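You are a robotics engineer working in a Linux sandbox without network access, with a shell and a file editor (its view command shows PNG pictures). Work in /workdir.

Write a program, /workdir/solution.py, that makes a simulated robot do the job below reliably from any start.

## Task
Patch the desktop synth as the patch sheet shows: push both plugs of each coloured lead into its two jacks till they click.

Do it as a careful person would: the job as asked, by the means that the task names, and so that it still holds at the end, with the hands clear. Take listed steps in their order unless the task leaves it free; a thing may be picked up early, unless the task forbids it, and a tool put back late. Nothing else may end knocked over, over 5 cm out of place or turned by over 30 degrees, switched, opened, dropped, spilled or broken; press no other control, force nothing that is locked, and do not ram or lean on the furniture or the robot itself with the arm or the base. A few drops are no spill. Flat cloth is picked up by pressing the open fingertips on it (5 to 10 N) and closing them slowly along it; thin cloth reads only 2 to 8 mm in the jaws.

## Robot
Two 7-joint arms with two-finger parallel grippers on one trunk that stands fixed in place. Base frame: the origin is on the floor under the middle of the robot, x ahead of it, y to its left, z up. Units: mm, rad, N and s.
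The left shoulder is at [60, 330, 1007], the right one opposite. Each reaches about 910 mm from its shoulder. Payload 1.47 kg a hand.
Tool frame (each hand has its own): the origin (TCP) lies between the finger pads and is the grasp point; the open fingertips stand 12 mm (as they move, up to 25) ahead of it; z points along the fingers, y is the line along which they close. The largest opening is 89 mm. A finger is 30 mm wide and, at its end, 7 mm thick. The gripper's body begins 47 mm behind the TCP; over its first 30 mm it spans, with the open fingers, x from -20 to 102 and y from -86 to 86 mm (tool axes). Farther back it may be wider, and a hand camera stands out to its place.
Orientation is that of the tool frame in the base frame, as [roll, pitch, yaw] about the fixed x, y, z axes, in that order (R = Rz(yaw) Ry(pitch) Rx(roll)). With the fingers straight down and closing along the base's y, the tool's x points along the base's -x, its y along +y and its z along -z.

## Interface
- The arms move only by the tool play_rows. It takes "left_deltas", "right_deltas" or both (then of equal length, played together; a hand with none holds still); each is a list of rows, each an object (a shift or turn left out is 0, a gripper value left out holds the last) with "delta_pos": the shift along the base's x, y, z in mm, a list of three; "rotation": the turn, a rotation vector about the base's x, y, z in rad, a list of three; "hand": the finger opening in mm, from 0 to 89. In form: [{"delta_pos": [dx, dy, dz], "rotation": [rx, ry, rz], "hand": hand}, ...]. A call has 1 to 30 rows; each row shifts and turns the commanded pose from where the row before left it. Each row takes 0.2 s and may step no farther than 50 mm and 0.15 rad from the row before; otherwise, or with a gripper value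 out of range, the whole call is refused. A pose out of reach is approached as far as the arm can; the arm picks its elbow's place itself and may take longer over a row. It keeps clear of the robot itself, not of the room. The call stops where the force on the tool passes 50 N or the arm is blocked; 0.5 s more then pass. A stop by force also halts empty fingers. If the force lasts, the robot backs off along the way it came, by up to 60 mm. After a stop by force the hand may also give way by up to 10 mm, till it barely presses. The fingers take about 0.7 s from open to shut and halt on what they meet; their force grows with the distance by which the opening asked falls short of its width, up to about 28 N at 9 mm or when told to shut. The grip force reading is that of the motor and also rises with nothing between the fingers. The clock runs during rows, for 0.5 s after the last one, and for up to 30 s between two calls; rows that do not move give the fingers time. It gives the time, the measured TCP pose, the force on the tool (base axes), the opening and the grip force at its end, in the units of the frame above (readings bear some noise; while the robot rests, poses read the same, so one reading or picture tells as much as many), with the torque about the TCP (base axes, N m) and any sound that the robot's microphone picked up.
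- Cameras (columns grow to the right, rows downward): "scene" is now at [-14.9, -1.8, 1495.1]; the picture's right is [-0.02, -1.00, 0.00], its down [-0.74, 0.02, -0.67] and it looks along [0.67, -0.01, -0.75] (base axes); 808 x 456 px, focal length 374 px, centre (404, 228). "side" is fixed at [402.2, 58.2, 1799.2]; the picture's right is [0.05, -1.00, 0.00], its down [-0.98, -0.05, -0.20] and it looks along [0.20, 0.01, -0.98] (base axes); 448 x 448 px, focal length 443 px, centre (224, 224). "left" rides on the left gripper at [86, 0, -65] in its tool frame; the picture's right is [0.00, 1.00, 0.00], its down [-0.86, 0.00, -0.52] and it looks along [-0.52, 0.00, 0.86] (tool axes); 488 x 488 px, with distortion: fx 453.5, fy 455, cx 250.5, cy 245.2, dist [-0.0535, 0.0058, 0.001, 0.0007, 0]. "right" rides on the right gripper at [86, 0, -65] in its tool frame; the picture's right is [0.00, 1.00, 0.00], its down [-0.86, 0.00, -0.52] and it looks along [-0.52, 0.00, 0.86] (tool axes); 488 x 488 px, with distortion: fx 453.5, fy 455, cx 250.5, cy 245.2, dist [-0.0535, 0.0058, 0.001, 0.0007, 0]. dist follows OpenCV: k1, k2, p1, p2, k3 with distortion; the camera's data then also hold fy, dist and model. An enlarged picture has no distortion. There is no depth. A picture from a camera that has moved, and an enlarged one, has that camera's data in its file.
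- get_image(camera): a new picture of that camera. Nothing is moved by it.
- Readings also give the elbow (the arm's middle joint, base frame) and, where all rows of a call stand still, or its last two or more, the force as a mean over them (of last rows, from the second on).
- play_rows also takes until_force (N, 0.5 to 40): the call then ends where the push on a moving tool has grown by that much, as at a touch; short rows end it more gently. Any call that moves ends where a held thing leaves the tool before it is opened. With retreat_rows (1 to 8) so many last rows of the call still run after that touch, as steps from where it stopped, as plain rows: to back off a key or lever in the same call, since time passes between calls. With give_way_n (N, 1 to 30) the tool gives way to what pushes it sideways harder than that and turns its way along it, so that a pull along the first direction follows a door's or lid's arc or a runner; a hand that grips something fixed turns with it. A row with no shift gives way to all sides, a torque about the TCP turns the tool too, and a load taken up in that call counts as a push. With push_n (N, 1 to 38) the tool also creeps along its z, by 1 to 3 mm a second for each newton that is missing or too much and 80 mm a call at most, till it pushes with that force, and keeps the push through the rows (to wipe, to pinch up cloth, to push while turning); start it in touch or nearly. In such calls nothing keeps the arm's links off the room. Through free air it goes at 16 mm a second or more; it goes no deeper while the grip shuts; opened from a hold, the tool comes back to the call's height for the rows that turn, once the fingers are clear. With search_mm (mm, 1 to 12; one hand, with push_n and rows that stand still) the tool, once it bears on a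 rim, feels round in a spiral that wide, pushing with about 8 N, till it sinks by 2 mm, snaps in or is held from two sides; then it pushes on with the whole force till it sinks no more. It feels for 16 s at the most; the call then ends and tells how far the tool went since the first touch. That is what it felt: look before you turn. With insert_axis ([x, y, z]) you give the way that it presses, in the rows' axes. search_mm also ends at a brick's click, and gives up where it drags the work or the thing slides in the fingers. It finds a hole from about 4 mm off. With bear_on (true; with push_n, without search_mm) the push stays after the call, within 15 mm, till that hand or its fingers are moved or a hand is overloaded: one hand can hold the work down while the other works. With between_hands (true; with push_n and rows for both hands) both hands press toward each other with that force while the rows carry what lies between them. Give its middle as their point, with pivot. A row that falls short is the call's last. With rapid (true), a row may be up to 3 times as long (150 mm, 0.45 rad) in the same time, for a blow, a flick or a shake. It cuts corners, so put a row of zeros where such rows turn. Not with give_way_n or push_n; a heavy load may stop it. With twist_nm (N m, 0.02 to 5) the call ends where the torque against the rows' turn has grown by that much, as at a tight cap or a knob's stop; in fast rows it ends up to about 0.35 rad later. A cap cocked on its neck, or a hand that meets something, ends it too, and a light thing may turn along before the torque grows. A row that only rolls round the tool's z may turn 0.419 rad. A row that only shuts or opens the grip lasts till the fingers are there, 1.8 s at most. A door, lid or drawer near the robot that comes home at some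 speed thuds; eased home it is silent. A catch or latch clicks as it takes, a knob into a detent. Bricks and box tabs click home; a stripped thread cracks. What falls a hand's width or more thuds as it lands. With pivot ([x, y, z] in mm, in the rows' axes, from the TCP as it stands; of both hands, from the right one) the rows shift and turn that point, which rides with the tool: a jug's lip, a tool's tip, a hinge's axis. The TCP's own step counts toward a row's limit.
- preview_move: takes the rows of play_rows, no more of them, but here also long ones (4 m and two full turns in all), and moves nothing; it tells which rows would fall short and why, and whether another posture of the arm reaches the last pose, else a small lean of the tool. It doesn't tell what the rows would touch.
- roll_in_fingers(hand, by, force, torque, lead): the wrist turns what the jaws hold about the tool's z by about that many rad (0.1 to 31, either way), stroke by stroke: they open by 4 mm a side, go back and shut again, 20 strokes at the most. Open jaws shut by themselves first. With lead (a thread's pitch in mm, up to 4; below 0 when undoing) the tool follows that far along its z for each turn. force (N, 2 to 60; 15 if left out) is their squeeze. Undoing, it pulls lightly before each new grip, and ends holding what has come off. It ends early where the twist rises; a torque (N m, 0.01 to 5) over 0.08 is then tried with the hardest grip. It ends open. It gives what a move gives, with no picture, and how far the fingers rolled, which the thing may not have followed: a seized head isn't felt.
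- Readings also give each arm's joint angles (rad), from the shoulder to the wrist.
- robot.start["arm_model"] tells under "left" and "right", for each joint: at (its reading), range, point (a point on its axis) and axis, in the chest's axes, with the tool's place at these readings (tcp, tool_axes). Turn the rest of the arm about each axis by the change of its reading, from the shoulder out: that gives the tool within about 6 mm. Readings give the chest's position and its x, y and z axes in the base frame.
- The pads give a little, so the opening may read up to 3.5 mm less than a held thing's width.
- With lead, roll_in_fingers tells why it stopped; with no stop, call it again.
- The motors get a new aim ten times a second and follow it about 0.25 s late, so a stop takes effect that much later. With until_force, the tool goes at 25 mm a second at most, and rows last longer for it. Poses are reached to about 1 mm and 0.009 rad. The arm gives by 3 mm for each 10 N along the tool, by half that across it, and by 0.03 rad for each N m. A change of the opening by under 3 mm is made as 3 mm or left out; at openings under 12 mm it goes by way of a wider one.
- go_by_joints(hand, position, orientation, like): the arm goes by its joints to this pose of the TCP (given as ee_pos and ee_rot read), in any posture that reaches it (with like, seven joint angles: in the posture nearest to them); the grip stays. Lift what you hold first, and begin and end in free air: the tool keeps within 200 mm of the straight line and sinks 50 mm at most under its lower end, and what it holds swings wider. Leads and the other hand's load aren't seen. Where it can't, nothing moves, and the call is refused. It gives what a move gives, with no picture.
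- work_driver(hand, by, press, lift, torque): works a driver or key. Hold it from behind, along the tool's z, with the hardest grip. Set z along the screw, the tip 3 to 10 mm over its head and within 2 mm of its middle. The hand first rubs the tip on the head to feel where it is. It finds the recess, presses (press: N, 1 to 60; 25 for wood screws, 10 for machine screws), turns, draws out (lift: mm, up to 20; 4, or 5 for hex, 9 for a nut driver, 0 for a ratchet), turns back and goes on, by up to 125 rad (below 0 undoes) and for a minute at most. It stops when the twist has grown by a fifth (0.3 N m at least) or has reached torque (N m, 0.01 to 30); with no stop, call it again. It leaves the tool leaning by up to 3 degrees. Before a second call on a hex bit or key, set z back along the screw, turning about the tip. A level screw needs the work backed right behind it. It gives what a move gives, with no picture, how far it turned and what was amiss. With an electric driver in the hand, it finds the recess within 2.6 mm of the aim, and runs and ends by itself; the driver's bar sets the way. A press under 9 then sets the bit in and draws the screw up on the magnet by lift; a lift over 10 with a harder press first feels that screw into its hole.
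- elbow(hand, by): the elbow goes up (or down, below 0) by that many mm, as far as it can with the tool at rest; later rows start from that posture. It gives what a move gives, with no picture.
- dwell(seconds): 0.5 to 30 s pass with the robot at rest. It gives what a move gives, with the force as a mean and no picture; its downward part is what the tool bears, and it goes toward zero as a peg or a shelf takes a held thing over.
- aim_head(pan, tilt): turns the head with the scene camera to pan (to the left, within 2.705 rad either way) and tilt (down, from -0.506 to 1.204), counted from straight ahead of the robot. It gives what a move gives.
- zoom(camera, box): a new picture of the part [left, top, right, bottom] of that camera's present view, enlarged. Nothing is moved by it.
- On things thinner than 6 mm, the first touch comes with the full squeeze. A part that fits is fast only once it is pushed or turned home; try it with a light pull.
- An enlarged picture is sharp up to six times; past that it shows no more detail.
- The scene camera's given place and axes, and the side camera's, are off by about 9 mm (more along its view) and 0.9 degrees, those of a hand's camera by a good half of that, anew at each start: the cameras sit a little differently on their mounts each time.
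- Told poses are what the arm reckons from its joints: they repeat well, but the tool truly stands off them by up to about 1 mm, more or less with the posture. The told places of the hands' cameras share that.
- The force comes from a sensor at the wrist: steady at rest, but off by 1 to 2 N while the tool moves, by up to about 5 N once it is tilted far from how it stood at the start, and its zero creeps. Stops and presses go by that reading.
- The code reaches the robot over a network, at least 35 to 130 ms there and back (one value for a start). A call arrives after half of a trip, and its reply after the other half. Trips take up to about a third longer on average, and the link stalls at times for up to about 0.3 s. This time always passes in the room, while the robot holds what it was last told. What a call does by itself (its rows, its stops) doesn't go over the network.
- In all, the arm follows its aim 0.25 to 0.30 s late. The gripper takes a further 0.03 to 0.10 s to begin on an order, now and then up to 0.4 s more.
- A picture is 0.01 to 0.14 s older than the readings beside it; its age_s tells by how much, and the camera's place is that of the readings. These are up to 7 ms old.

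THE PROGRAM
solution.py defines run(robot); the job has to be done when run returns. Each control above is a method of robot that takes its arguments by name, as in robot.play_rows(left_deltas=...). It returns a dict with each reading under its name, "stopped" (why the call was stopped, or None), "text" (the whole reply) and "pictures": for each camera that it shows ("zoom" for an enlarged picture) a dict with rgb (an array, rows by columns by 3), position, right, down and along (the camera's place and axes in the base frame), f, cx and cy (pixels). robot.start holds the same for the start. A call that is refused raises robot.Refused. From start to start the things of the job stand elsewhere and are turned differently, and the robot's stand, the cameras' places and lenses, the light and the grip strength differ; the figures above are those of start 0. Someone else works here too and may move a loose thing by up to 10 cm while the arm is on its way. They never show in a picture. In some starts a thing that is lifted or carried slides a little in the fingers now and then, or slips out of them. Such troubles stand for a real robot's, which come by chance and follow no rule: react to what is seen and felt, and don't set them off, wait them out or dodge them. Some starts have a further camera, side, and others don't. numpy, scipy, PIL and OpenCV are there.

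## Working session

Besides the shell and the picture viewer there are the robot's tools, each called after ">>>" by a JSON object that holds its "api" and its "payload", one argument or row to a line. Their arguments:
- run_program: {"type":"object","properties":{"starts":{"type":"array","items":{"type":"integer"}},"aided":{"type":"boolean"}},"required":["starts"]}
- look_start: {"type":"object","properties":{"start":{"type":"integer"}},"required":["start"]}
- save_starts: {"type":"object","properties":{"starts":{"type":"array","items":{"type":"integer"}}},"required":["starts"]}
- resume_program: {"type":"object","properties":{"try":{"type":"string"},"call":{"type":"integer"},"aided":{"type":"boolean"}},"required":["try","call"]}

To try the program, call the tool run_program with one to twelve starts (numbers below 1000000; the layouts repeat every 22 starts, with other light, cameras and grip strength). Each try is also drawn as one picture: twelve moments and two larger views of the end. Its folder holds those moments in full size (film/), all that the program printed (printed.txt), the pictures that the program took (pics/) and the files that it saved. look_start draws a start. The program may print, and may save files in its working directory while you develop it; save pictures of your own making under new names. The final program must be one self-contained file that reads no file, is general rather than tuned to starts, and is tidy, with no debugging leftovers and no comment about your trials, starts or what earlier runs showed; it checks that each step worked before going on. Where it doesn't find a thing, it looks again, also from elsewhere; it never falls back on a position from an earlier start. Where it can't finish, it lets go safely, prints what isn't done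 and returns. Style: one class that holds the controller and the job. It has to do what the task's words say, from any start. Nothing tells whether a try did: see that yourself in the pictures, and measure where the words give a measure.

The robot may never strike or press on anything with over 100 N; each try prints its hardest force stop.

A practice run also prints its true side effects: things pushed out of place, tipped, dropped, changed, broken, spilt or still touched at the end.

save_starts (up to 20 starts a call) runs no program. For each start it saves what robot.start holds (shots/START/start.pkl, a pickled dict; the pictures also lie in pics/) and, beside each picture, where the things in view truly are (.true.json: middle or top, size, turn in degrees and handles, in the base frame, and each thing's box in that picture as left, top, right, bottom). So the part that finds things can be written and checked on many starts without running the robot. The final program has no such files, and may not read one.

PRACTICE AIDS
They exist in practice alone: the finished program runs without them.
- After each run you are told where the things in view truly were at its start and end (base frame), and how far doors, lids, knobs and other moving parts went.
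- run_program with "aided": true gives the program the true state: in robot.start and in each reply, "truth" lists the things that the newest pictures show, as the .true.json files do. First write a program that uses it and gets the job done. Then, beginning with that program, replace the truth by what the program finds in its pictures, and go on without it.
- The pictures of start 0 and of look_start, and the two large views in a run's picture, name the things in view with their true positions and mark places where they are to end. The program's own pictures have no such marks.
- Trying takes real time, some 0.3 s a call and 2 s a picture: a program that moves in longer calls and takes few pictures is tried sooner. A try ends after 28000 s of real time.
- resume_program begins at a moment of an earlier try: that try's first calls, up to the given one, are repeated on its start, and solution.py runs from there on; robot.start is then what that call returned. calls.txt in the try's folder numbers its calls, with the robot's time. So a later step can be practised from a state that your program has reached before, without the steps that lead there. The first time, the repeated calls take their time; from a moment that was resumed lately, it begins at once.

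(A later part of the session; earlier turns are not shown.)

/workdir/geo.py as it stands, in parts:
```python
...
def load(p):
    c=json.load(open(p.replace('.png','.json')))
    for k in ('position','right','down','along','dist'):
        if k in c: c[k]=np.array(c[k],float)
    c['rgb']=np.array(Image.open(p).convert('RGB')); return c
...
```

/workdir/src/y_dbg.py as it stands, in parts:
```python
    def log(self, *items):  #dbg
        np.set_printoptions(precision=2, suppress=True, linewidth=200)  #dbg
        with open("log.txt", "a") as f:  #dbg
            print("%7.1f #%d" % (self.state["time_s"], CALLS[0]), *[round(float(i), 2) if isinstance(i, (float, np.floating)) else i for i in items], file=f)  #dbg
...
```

```bash
cd /workdir && cat > t.py <<'E'
import json,glob,numpy as np,pickle
for s in range(22):
    th={}
    for f in glob.glob(f'shots/{s}/pics/*.true.json'):
        d=json.load(open(f)); d=d if isinstance(d,list) else d.get('things',d)
        for t in d:
            if 'patch lead' in t['name']:
                k=[k for k in t if 'middle' in k or 'top' in k][0]
                th[t['name'].split()[0]]=[int(x) for x in t[k][:2]]
    st=pickle.load(open(f'shots/{s}/start.pkl','rb'))
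    print(s,np.round(st['head pan, tilt'],2),' '.join(f'{k[:1]}{th[k]}' for k in ('orange','blue','green','purple','yellow','red') if k in th).replace(', ',','))
E
python3 t.py
```

```text
Traceback (most recent call last):
  File "/workdir/t.py", line 9, in <module>
    th[t['name'].split()[0]]=[int(x) for x in t[k][:2]]
                                              ~~~~^^^^
TypeError: 'float' object is not subscriptable
```

```bash
cd /workdir && python3 -c "
import json,glob
d=json.load(open(sorted(glob.glob('shots/0/pics/*.true.json'))[-1])); print(str(d)[:500])"; sed -i "s/k=\[k for k in t if 'middle' in k or 'top' in k\]\[0\]/k=[k for k in t if isinstance(t[k],list) and len(t[k])==3 and 'size' not in k][0]/" t.py; python3 t.py
```

```text
{'time_s': 0.0, 'things': [{'name': 'red patch lead', 'centre': [769.0, -237.0, 733.0], 'corners': [[715.0, -213.0, 737.0], [713.0, -256.0, 737.0], [808.0, -256.0, 732.0], [810.0, -226.0, 732.0]], 'top_z': 737.0, 'box': [341, 150, 362, 189]}, {'name': 'red patch plug', 'centre': [682.0, -211.0, 737.0], 'size': [14.0, 14.0, 70.0], 'yaw': -45.0, 'tilt': 90, 'foot_top_z': [730.0, 744.0], 'box': [338, 188, 345, 216]}, {'name': 'red patch plug', 'centre': [680.0, -255.0, 737.0], 'size': [14.0, 14.0, 
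0 [-0.02  0.84] o[820,361] b[810,272] g[586,274] p[541,-117] y[567,-243] r[769,-237]
1 [0.11 0.89] o[663,352] b[751,322] g[574,255] p[577,-10] y[553,-292] r[765,-235]
2 [-0.01  0.84] o[674,370] b[710,263] g[558,274] p[551,-44] y[542,-207] r[767,-250]
3 [-0.02  0.88] o[750,321] b[738,272] g[517,302] p[539,-11] y[577,-244] r[716,-234]
4 [-0.02  0.85] o[699,384] b[795,313] g[573,247] p[525,-76] y[498,-245] r[730,-240]
5 [-0.03  0.87] o[646,381] b[712,273] g[524,247] p[573,-39] y[537,-229] r[769,-238]
6 [-0.03  0.84] o[681,250] b[776,177] g[586,170] p[564,-173] y[575,-306] r[849,-332]
7 [-0.22  0.86] o[688,246] b[756,118] g[526,107] p[556,-181] y[571,-389] r[723,-394]
8 [-0.1   0.85] o[690,245] b[794,170] g[531,191] p[573,-182] y[510,-343] r[738,-330]
9 [0.56 0.8 ] o[389,717] b[463,673] g[293,505] p[516,253] y[634,118] r[825,279]
10 [-0.13  0.83] o[716,176] b[726,81] g[553,65] p[589,-262] y[564,-467] r[727,-429]
11 [-0.07  0.86] o[761,279] b[742,212] g[580,207] p[510,-69] y[549,-304] r[764,-287]
12 [-0.1   0.87] o[680,295] b[738,170] g[526,165] p[536,-120] y[540,-335] r[758,-318]
13 [0.01 0.86] o[785,368] b[738,270] g[523,292] p[509,25] y[569,-295] r[787,-242]
14 [-0.05  0.88] o[799,336] b[815,296] g[537,267] p[574,-44] y[511,-205] r[738,-230]
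15 [-0.15  0.83] o[714,173] b[809,82] g[544,52] p[571,-310] y[578,-406] r[721,-429]
16 [0.02 0.86] o[743,348] b[749,220] g[539,251] p[526,-16] y[536,-315] r[747,-284]
17 [-0.02  0.88] o[707,267] b[758,130] g[550,213] p[542,-104] y[534,-318] r[735,-327]
18 [-0.04  0.86] o[827,391] b[708,292] g[539,251] p[566,-77] y[576,-201] r[836,-207]
19 [-0.09  0.83] o[846,225] b[712,212] g[588,167] p[598,-127] y[567,-393] r[744,-359]
20 [-0.18  0.87] o[789,221] b[795,125] g[556,158] p[525,-142] y[524,-377] r[732,-365]
21 [-0.11  0.86] o[694,283] b[832,156] g[604,168] p[578,-142] y[605,-294] r[814,-301]
```

```bash
cd /workdir && q(){ awk -v a=$2 -v b=$3 '$1>=a && $1<=b' runs/013_start$1/log.txt | grep -v '   \.' | sed 's/\[/ /; s/\]/ /' | awk '/ press /{printf "%s/%s%s ", $4,$7,($0~/snap/?" SNAP":""); next} /NOTE|follow|====|carry|close|touch|hover/{next} {print ""; print}' | sed 's/array//g; s/  */ /g' | cut -c1-420; echo; }; echo S2; q 2 341 385;  q 2 985 1022; echo S14; q 14 65 150; q 14 831 935; echo S3; q 3 925 950;  q 3 1030 1100
```

```text
S2

 351.1 #253 found purple (0.98, ([ 69. , -84.2, -39.2 ), ([-0.63, 0.48, -0.61])), (0.79, ([146.5, 0. , 1.5]), ([ 0.01, 0.02, -1. ]))]

 351.1 #253 pushing 60 6
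1.47/4.5 1.53/9.1 1.51/11.7 1.41/14.8 1.03/17.5 0.76/20.4 -0.22/23. -0.3/26.4 -0.39/28.6 -0.49/31.3 -0.44/34.3 -4.71/32.6 SNAP 
 380.6 #279 found purple (1.0, ([ 69.4, -93.6, -40.3 ), ([-0.69, 0.45, -0.57])), (0.9, ([146.6, 0.1, -0.6]), ([ 0.02, -0. , -1. ]))]

 380.6 #279 plan right direct 0.0 69.39 -93.58 -40.27 [-0.48 0.31 0.82] [-18.17 0. 27.46] 57.0 24.0 False


 990.8 #694 grip 14.0 -16.28 0. 32.35 -65.2 12.5

 1001.4 #697 in hand 0.76 -0.72 -0.01 0.86 [-0. -0. -0.01]

 1005.1 #699 peck 0.0 0.0 18.69 0.3 0.5 0.2 
17.98/2.9 16.79/5. 15.99/7.6 10.81/5.5 10.08/8.1 9.84/11.9 9.23/14.8 8.61/18. 8.36/20.5 6.95/23. 0.88/17.2 -4.25/16.9 
 1016.2 #712 pushing 60 6

S14

 68.2 #49 grip 14.1 -18.22 0. 27.64 -79.0 16.0

 78.2 #52 in hand 0.59 0.89 -1.2 1.49 [ 0. -0. 0.02]

 82.0 #54 peck 0.0 0.0 18.55 0.6 -2.3 0.2 
17.1/2. 15.97/5.3 13.82/5.3 10.05/5. 9.52/8.8 9.24/11.9 8.88/15.1 8.54/17.3 7.61/21.1 6.93/24.1 -2.16/16.3 
 92.5 #66 pushing 60 6
-2.52/2.4 -2.44/6.2 -2.51/6.8 -2.56/10.2 -2.51/10. -2.54/13.2 -2.61/14. -2.64/17. -2.73/17.8 -4.32/17.2 
 108.2 #82 SETBACK purple 7 the plug did not click

 119.5 #91 found purple (1.0, ([ 86.9, -80.7, -39.6 ), ([-0.73, 0.01, -0.68])), (0.96, ([147.2, 0.7, 0.3]), ([ 0.01, 0. , -1. ]))]

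 119.5 #91 pushing 60 6
-0.09/3.9 -0.14/7.6 0.07/9.9 -0.03/13.2 -0.06/16.3 -2.08/16.9 SNAP 
 146.6 #111 found purple (1.0, ([147.8, 0.8, -3.6 ), ([ 0.01, -0.01, -1. ]))]

 149.6 #113 found purple (1.0, ([ 87.6, -80.6, -38.1 ), ([-0.69, -0. , -0.73])), (1.0, ([147.2, 0.3, -1.2]), ([ 0.03, -0.02, -1. ]))]

 149.6 #113 plan right direct 0.0 87.57 -80.64 -38.09 [-0.73 -0. 0.69] [-13. 0. 32.18] 42.0 24.0 False


 831.5 #559 peck 0.5 1.5 25.88 0.4 -0.2 1.9 
25.7/4. 22.42/3.4 21.46/4.5 20.32/4.9 20.08/4.4 18.78/7.2 18.52/8.7 17.56/11.8 17.12/13.7 15.72/16.1 13.08/15.8 12.28/17.6 11.48/18.9 10.94/19.5 
 845.5 #575 pushing 51.64 6
11.81/3.1 9.73/5.3 9.21/7.5 8.96/9.9 8.53/12.4 8.29/14.5 7.34/17.3 7.13/19.5 1.05/16.7 0.57/19.9 0.26/22.6 0.01/25.8 -0.09/28.2 -0.33/30.5 -0.76/32.8 -1.16/34.6 -1.46/35.4 -1.63/36.3 -1.19/3.4 
 869.8 #600 SETBACK blue 14 the plug did not click

 886.1 #612 found blue (0.74, ([104.8, 50.1, 2. ), ([ 0. , -0.01, -1. ]))]

 886.1 #612 pushing 50 6
3.24/6. 3.3/9.7 3.23/13.9 3.2/16.9 3.16/20.4 2.42/24.1 2.21/25.9 1.96/30.2 1.5/32.6 -4.33/28.4 
 906.3 #629 SETBACK blue 14 the plug did not click

 918.8 #640 found blue (0.9, ([104.7, 50.2, 0.6 ), ([-0.01, -0. , -1. ]))]

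 918.8 #640 pushing 50 6
1.02/4.3 1.02/8.6 1.03/12.3 0.89/15.5 0.79/18.8 0.81/22.9 0.71/26.1 0.34/29.2 0.19/33.3 -0.64/35.7 -4.14/34. 

S3

 927.9 #612 found pink (1.0, ([ 90.3, -111.4, -51.3 ), ([-0.46, 0.89, 0. ]))]

 927.9 #612 plan right direct 0.17 90.34 -111.41 -51.29 [ 0. -0. 1.] [-19.11 0. 24.81] 79.0 24.0 False

 938.0 #619 grip 13.9 -18.5 0. 25.36 -78.86 26.5

 947.3 #622 in hand 0.85 0.1 -0.26 1.89 [0.01 0. 0.03]


 1040.2 #707 found pink (1.0, ([103.3, -76.7, -37.4 ), ([-0.68, 0.24, -0.7 ])), (0.94, ([105.4, 0.3, 1.6]), ([ 0.01, 0. , -1. ]))]

 1040.2 #707 pushing 60 6
1.53/4.9 1.53/8.3 1.55/12.6 1.54/15.6 1.45/19.7 1.46/21.6 1.46/25.7 1.34/29.1 1.11/32.9 -0.26/33.5 -2.81/34.4 -3.44/35.5 
 1063.3 #726 SETBACK pink 6 the plug did not click

 1074.8 #736 found pink (1.0, ([101.3, -75.7, -37.5 ), ([-0.66, 0.27, -0.7 ])), (0.95, ([105.1, 0.1, 2.1]), ([ 0., 0., -1.]))]

 1074.8 #736 pushing 60 6
1.55/4.7 1.49/9. 1.56/12.7 1.46/15.6 1.51/19.6 1.46/22.6 1.39/25.4 1.26/29.4 0.94/31.9 -0.94/33.3 -2.12/33.8 -3.19/34.9 
 1097.4 #755 SETBACK pink 6 the plug did not click
```

```bash
cd /workdir && cat > pr.py <<'E'
import sys,re
for d in sys.argv[1:]:
    out=[];cur=None
    for l in open(d+'/log.txt'):
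        if '====' in l:
            cur=dict(n=''.join(l.split()[3:5]),hump=0,end=0,h=None,r=0); out.append(cur)
        elif ' pushing ' in l: cur['r']+=1
        elif ' press ' in l:
            v=re.sub(r'[\[\]]',' ',l.split(' press ')[1]).split(); h,f=float(v[0]),float(v[3])
            k='hump' if h>5.5 else 'end'; cur[k]=max(cur[k],f)
            if 'snap' in l: cur['h']=h
    print(d[-7:],' '.join(f"{c['n'][:2]}{re.sub('[a-z]','',c['n'])}:{c['hump']:.0f}/{c['end']:.0f}{'' if c['h'] is not None else '!'}" for c in out if c['hump']+c['end']>0))
E
python3 pr.py runs/013_start*; grep -h "was blocked" runs/013_start14/log.txt | cut -c1-400; grep -n "blocked" runs/013_start14/printed.txt runs/013_start14/calls.txt | head
```

```text
_start0 gr5:8/8 gr12:16/14 ye1:14/15 ye10:17/15 pu7:10/10 pu13:22/15 pi6:18/17 pi15:14/10 re2:9/9 re8:11/13 bl3:10/10 bl14:17/16 or0:10/9 or9:20/22
_start1 gr5:22/15 gr12:16/16 pu7:17/15 pu13:14/12 ye1:15/11 ye10:20/25 or0:11/12 or9:24/16 re2:15/13 re8:26/24 bl3:14/14 bl14:19/16 pi6:11/9 pi15:18/18
start14 pu7:24/18! pu7:0/17 pu13:12/12 ye1:18/12 ye10:11/10 gr5:9/18 gr12:14/29 re2:17/13 re8:18/13 pi6:18/16 pi15:10/21 bl3:12/9 bl14:20/36! bl14:0/33! bl14:0/36!
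_start2 ye1:19/16 ye10:25/22 gr5:17/13 gr12:14/16 pu7:17/29! pu7:0/34 pu13:21/16 bl3:10/10 bl14:16/15 re2:12/12 re8:10/9 pi6:15/9 pi15:16/38 or0:23/17!
_start3 pu7:18/15 pu13:10/9 gr5:15/11 gr12:12/18 re2:21/15 re8:12/10 bl3:20/16 bl14:17/14 ye1:21/15 ye10:35/34! or0:17/17 or9:14/11 pi6:22/42! pi6:0/36! pi6:0/36! pi6:0/35!
_start9 ye1:18/13 ye10:32/20! ye10:0/17 pu7:8/10 pu13:16/11 pi6:22/11 pi15:10/0! pi15:22/18 bl3:13/11! bl3:43/0! bl14:13/8 re2:10/11 re8:14/16
  865.9 #597   NOTE l 1 {} off [ 5.88 -6.11 37.33] F [-1.7, 1.9, 2.9] q [ 0.98  0.97 -0.63  1.51 -0.92 -0.14  1.48] stopped in row 1 (left hand): the arm was blocked; the commanded pose is now the measured  []
```

```bash
cd /workdir && ls && wc -l src/*.py && cat build.sh && cat src/a_head.py src/b_see.py
```

```text
__pycache__
base.py
base2.py
base3.py
build.sh
colstat.py
dev.py
ed.py
exp.py
geo.py
jack.py
kin.py
masks.py
mont.py
pics
plug.py
pr.py
runs
s.sh
shots
solution.py
src
start0
t.py
v
z.sh
  117 src/a_head.py
  167 src/b_see.py
  150 src/c_plug.py
  387 src/d_arm.py
  125 src/e_plan.py
  305 src/f_act.py
  122 src/g_job.py
   10 src/y_dbg.py
   12 src/z_run.py
 1395 total
#!/bin/bash
# dev build keeps the #dbg lines; "final" strips them
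cd /workdir
if [ "$1" = final ]; then cat src/*.py | grep -v '#dbg$' > solution.py; else cat src/*.py > solution.py; fi
python3 -m py_compile solution.py
"""Patches the desktop synth as its patch sheet shows."""
import itertools
from collections import namedtuple

import cv2
import numpy as np
from scipy.optimize import least_squares
from scipy.spatial.distance import cdist
from scipy.spatial.transform import Rotation

UP = np.array([0.0, 0.0, 1.0])
HANDS = ("left", "right")

# Hue range (degrees) and range of saturation of each lead.
COLOURS = {
    "red": (-9, 10, 0.66, 1.01), "orange": (14, 40, 0.66, 1.01), "yellow": (42, 68, 0.48, 1.01),
    "green": (100, 160, 0.33, 1.01), "blue": (198, 238, 0.45, 1.01), "purple": (250, 294, 0.38, 1.01),
    "pink": (-54, -3, 0.22, 0.66),
}

# The synth in its own axes (mm): right, away and up from the middle of its front row.
PITCH, ROW_GAP, SYNTH_HEIGHT = 42.0, 50.0, 58.0
JACKS = np.array([[(k % 8 - 3.5) * PITCH, k // 8 * ROW_GAP, 0.0] for k in range(16)])

# A plug (mm). Its place is its shoulder, where the pin leaves the barrel; its axis points along the pin.
RADIUS, BARREL, CONE, PIN = 7.0, 30.0, 10.0, 30.0
Plug = namedtuple("Plug", "shoulder axis")

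# The hand in its own axes (mm).
FINGER_TIP, FINGER_HALF, OPEN, AJAR = 25.0, 15.0, 89.0, 24.0
CAMERA_EYE = np.array([86.0, 0.0, -65.0])
CAMERA_AXES = np.column_stack([[0, 1, 0], [-0.8567, 0, -0.5158], [-0.5158, 0, 0.8567]])

# A way to take a plug: the tool's pose, the side it comes from, the plug in the tool's axes and the opening.
Grasp = namedtuple("Grasp", "position rotation side held opening")
POOR = 6.0  # grasps that cost this much are a last resort


def unit(v):
    v = np.asarray(v, float)
    return v / np.linalg.norm(v, axis=-1, keepdims=True)


def frame(z, x):
    """The rotation with this z axis and its x axis as near to x as can be."""
    z = unit(z)
    x = unit(x - z * np.dot(x, z))
    return np.column_stack([x, np.cross(z, x), z])


def turn(vector):
    return cv2.Rodrigues(np.asarray(vector, float))[0]


def turn_between(start, end):
    return Rotation.from_matrix(end @ start.T).as_rotvec()


def heading(angle):
    return np.array([np.cos(angle), np.sin(angle), 0.0])


def synth_axes(yaw):
    return np.column_stack([heading(yaw - np.pi / 2), heading(yaw), UP])


def project(view, points):
    """Pixels and depths of points in a picture."""
    local = (np.asarray(points, float) - view["eye"]) @ view["axes"]
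    depth = np.maximum(local[..., 2], 1e-3)
    x, y = local[..., 0] / depth, local[..., 1] / depth
    k1, k2, p1, p2, k3 = view["dist"]
    r2 = np.minimum(x * x + y * y, 2.0)
    gain = 1 + r2 * (k1 + r2 * (k2 + r2 * k3))
    x, y = x * gain + 2 * p1 * x * y + p2 * (r2 + 2 * x * x), y * gain + p1 * (r2 + 2 * y * y) + 2 * p2 * x * y
    return np.stack([view["cx"] + view["f"] * x, view["cy"] + view["fy"] * y], -1), depth


def sample(image, pixels, outside=0.0):
    """The values of a one-channel image at an array of pixels."""
    flat = np.clip(pixels, -1e4, 1e4).astype(np.float32).reshape(-1, 2)
    padded = np.resize(flat, (-(-len(flat) // 512), 512, 2))
    values = cv2.remap(image, padded, None, cv2.INTER_LINEAR, borderValue=outside)
    return values.ravel()[:len(flat)].reshape(pixels.shape[:-1])


def plane_grid(origin, axes, across, along, step):
    a, b = np.meshgrid(np.arange(across[0], across[1] + step / 2, step), np.arange(along[0], along[1] + step / 2, step))
    return origin + a[..., None] * axes[:, 0] + b[..., None] * axes[:, 1]


class Setback(Exception):
    """A step did not work out and has to be tried anew."""


class Patcher:
    """Drives the robot and does the job: each lead goes to its front jack first, then to its back jack."""

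    def __init__(self, robot):
        self.robot = robot
        self.state = robot.start
        self.models = robot.start["arm_model"]
        self.pan = robot.start["head pan, tilt"][0]
        self.aim = {hand: self.pose(hand) for hand in HANDS}
        self.mounts = {hand: np.zeros(6) for hand in HANDS}
        self.hull = self.tool_hull()
        self.hand = None          # the arm at work; the other one is parked
        self.held = None          # the plug in its fingers, in the tool's axes
        self.synth = None         # [x, y, z, yaw] of the synth's front row
        self.synth_by_hand = {}   # the same as each arm measures it
        self.free_width = (-300.0, 300.0)
        self.patch = {}
        self.loose = {}           # for each colour its loose plugs as last seen
        self.missed = []          # where the fingers lately failed to take a plug
        self.seated = set()
        self.heard = ""

    # ---- pictures ----

    @staticmethod
    def develop(picture):
        """A picture's camera data with its grey, hue, saturation and value, free of colour cast."""
        rgb = cv2.GaussianBlur(np.asarray(picture["rgb"], np.float32), (0, 0), 0.7) + 1
        top = rgb.max(2)
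        neutral = rgb[(rgb.min(2) > 0.72 * top) & (top > 30) & (top < 235)]
        if len(neutral) > 500:
            rgb /= np.median(neutral / neutral.mean(1, keepdims=True), 0)
        hue, saturation, value = cv2.split(cv2.cvtColor(rgb, cv2.COLOR_RGB2HSV))
        axes = np.column_stack([picture["right"], picture["down"], picture["along"]])
        return {"grey": rgb.mean(2), "hue": (hue + 60) % 360 - 60, "saturation": saturation, "value": value,
                "rgb": picture["rgb"],  #dbg
                "eye": np.array(picture["position"], float), "axes": axes, "f": picture["f"],
                "fy": picture.get("fy", picture["f"]), "cx": picture["cx"], "cy": picture["cy"],
                "dist": picture.get("dist", np.zeros(5))}

    @staticmethod
    def remounted(view, mount):
        """The view with its camera shifted and turned on its mount."""
        return dict(view, eye=view["eye"] + view["axes"] @ mount[:3], axes=view["axes"] @ turn(mount[3:]))

    @staticmethod
    def mask(view, colour):
        if colour not in view:
            low, high, least, most = COLOURS[colour]
            hue, saturation = view["hue"], view["saturation"]
            chroma = saturation * view["value"] * ((hue > low) & (hue < high))
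            core = chroma * ((saturation > least) & (saturation < most) & (chroma > 7))
            peak = cv2.dilate(cv2.morphologyEx(core, cv2.MORPH_OPEN, np.ones((2, 2))), np.ones((5, 5)))
            found = (peak > 0) & (chroma > 0.45 * peak)
            view[colour] = cv2.morphologyEx(found.astype(np.float32), cv2.MORPH_CLOSE, np.ones((3, 3)))
        return view[colour]

    # ---- finding the synth ----

    @staticmethod
    def panel_pattern(step):
        """How the synth's top looks from above: light panel, dark strip, knobs, jacks and rim."""
        u, v, _ = np.moveaxis(plane_grid(np.zeros(3), np.eye(3), (-192, 192), (-48, 132), step), -1, 0)
        column = (u % PITCH) - PITCH / 2
        light = (abs(u) < 180) & (v > -35) & ~((abs(u) < 171) & (v > 23) & (v < 64.5))
        light &= (abs(u) > 168) | ((np.hypot(column, v - 108) > 10) & (np.hypot(column, v) > 6))
        return cv2.GaussianBlur(light.astype(np.float32), (0, 0), 0.8)

    def match_panel(self, view, centre, span, heights, yaws, step):
        """The best fit (score, [x, y, z, yaw]) of the panel's pattern within span of centre."""
        pattern = self.panel_pattern(step)
        shade = cv2.GaussianBlur(np.sqrt(view["grey"]), (0, 0), 0.3 * step * view["f"] / project(view, centre)[1])
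        best = (-1.0, None)
        for height in heights:
            sight = centre - view["eye"]
            middle = view["eye"] + sight * (height - view["eye"][2]) / sight[2]
            for yaw in yaws:
                grid = plane_grid(middle, synth_axes(yaw), (-192 - span, 192 + span), (-48 - span, 132 + span), step)
                flat = sample(shade, project(view, grid)[0], float(shade.mean()))
                _, score, _, (column, row) = cv2.minMaxLoc(cv2.matchTemplate(flat, pattern, cv2.TM_CCOEFF_NORMED))
                if score > best[0]:
                    best = (score, np.append(grid[row, column] + synth_axes(yaw) @ [192, 48, 0], yaw))
        return best

    def find_panel(self, view):
        """The synth's pose anywhere in a wide view, at desk height and facing the robot."""
        along = view["axes"][:, 2]
        centre = view["eye"] + along * (800 - view["eye"][2]) / along[2]
        yaws = np.arctan2(along[1], along[0]) + np.radians(np.arange(-40, 41, 4))
        return self.match_panel(view, centre, 360, (740, 790, 840), yaws, 4.0)

    def refine_panel(self, view, pose, rise):
        yaws = pose[3] + np.radians(np.arange(-3, 3.1, 0.75))
        return self.match_panel(view, pose[:3], 45, pose[2] + rise * np.linspace(-1, 1, 9), yaws, 1.5)

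    @staticmethod
    def ring_pattern(row, step):
        radius, shades = ((9, [0, 0.7, 1, 0.3, 1]), (6, [0, 0.7, 0.05, 0.1, 0.05]))[row]
        half = int(radius / step)
        fine = np.arange(-half * 4 - 1.5, half * 4 + 2) * step / 4
        ring = np.float32(shades)[np.digitize(np.hypot(*np.meshgrid(fine, fine)), [3.8, 4.4, 5.6, 7.7])]
        return cv2.GaussianBlur(cv2.resize(ring, (2 * half + 1,) * 2, interpolation=cv2.INTER_AREA), (0, 0), 1.0)

    def find_jacks(self, view, pose, span=16.0, step=0.4):
        """The numbers of the empty jacks in view and their places in the panel's plane."""
        axes = synth_axes(pose[3])
        grid = plane_grid(pose[:3], axes, (-190, 190), (-40, 90), step)
        flat = sample(view["grey"], project(view, grid)[0])
        flat += np.random.default_rng(0).normal(0, 1, flat.shape).astype(np.float32)
        scores = []
        for row in (0, 1):
            ring = self.ring_pattern(row, step)
            scores.append(np.pad(cv2.matchTemplate(flat, ring, cv2.TM_CCOEFF_NORMED), len(ring) // 2))
        cells = np.rint((JACKS[:, 1::-1] + [40, 190]) / step).astype(int)
        reach = int(span / step)
        votes = [np.clip(cv2.dilate(score, np.ones((9, 9))) - 0.4, 0, 1) for score in scores]
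        total = cv2.blur(sum(votes[k // 8][r - reach:r + reach + 1, c - reach:c + reach + 1]
                             for k, (r, c) in enumerate(cells)), (5, 5))
        cells += np.array(np.unravel_index(total.argmax(), total.shape)) - reach
        numbers, places = [], []
        for k, (r, c) in enumerate(cells):
            near = scores[k // 8][r - 9:r + 10, c - 9:c + 10]
            i, j = np.unravel_index(near.argmax(), near.shape)
            if near[i, j] > 0.63 and 0 < i < 18 and 0 < j < 18:
                peak = [0.5 * (a - b) / (a - 2 * m + b - 1e-9) for a, m, b in (near[i, j - 1:j + 2], near[i - 1:i + 2, j])]
                numbers.append(k)
                places.append(grid[r + i - 9, c + j - 9] + axes[:, :2] @ peak * step)
        return numbers, np.reshape(places, (-1, 3))

    def adjust(self, sightings, pose, mount):
        """The synth's pose and the camera's mount that fit the jacks' pixels in several views best."""
        def misfit(x):
            jacks = x[:3] + JACKS @ synth_axes(x[3]).T
            errors = [project(self.remounted(view, x[4:]), jacks[numbers])[0] - pixels
                      for view, numbers, pixels in sightings]
            return np.concatenate([np.concatenate(errors).ravel(), x[4:7] / 6, x[7:] / 0.012])

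        scale = [1, 1, 1, 0.003, 1, 1, 1, 0.003, 0.003, 0.003]
        fit = least_squares(misfit, np.append(pose, mount), x_scale=scale, loss="soft_l1")
        return fit.x[:4], fit.x[4:], np.median(abs(fit.fun))

    # ---- reading the sheet ----

    def read_sheet(self, view, pose):
        """For each colour its front and its back jack, or None if the drawing is not clear."""
        right, away, _ = synth_axes(pose[3]).T
        grid = plane_grid(pose[:3] + 200 * away, np.column_stack([right, unit(UP + 0.2 * away)]), (-300, 300), (40, 380), 0.5)
        pixels = project(view, grid)[0]
        grey = cv2.GaussianBlur(sample(view["grey"], pixels), (0, 0), 1.5)
        hub = cv2.morphologyEx(grey, cv2.MORPH_BLACKHAT, cv2.getStructuringElement(cv2.MORPH_ELLIPSE, (21, 21)))
        u, v = np.meshgrid(np.arange(-28, 29) / 2, np.arange(-28, 29) / 2)
        radius = np.hypot(u, v)
        zones = [radius < 1.6, (radius > 4) & (radius < 6.5), (radius > 11.5) & (radius < 14)]
        middle, band, beyond = (np.float32(zone) / zone.sum() for zone in zones)
        rings = {}
        for colour in COLOURS:
            value = sample(self.mask(view, colour) * view["value"], pixels)
            cover = cv2.filter2D(np.float32(value > 0), -1, band - beyond)
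            dip = 1 - cv2.filter2D(value, -1, middle) / (cv2.filter2D(value, -1, band) + 1)
            score = np.where(cover > 0.65, cover * dip, 0)
            spots = []
            for _ in range(2):
                _, best, _, spot = cv2.minMaxLoc(score)
                cv2.circle(score, spot, 40, 0, -1)
                spots += [spot] * (best > 0.25)
            if len(spots) == 2:
                rings[colour] = sorted(spots, key=lambda spot: spot[1])
        if len(rings) < len(COLOURS):
            return None
        rows = np.array(list(rings.values()), float).transpose(1, 0, 2)
        columns = []
        for row in rows:
            offsets = row[:, 0] - row[:, 0].min()
            steps = offsets / np.median(np.diff(np.sort(offsets)))
            order = np.argsort(steps)
            gaps = np.diff(steps[order])
            if abs(gaps - np.rint(gaps)).max() > 0.3 or gaps.min() < 0.5:
                return None
            column = np.zeros(len(row), int)
            column[order[1:]] = np.cumsum(np.rint(gaps))
            if column.max() == 6:
                pace = (row[order[-1]] - row[order[0]]) / 6
                spare = sample(hub, np.array([row[order[0]] - pace, row[order[-1]] + pace]))
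                column += int(spare[0] > spare[1])
            columns.append(column)
        if np.max(columns) > 7:
            return None
        return {colour: (int(front), 8 + int(back)) for colour, front, back in zip(rings, *columns)}
```

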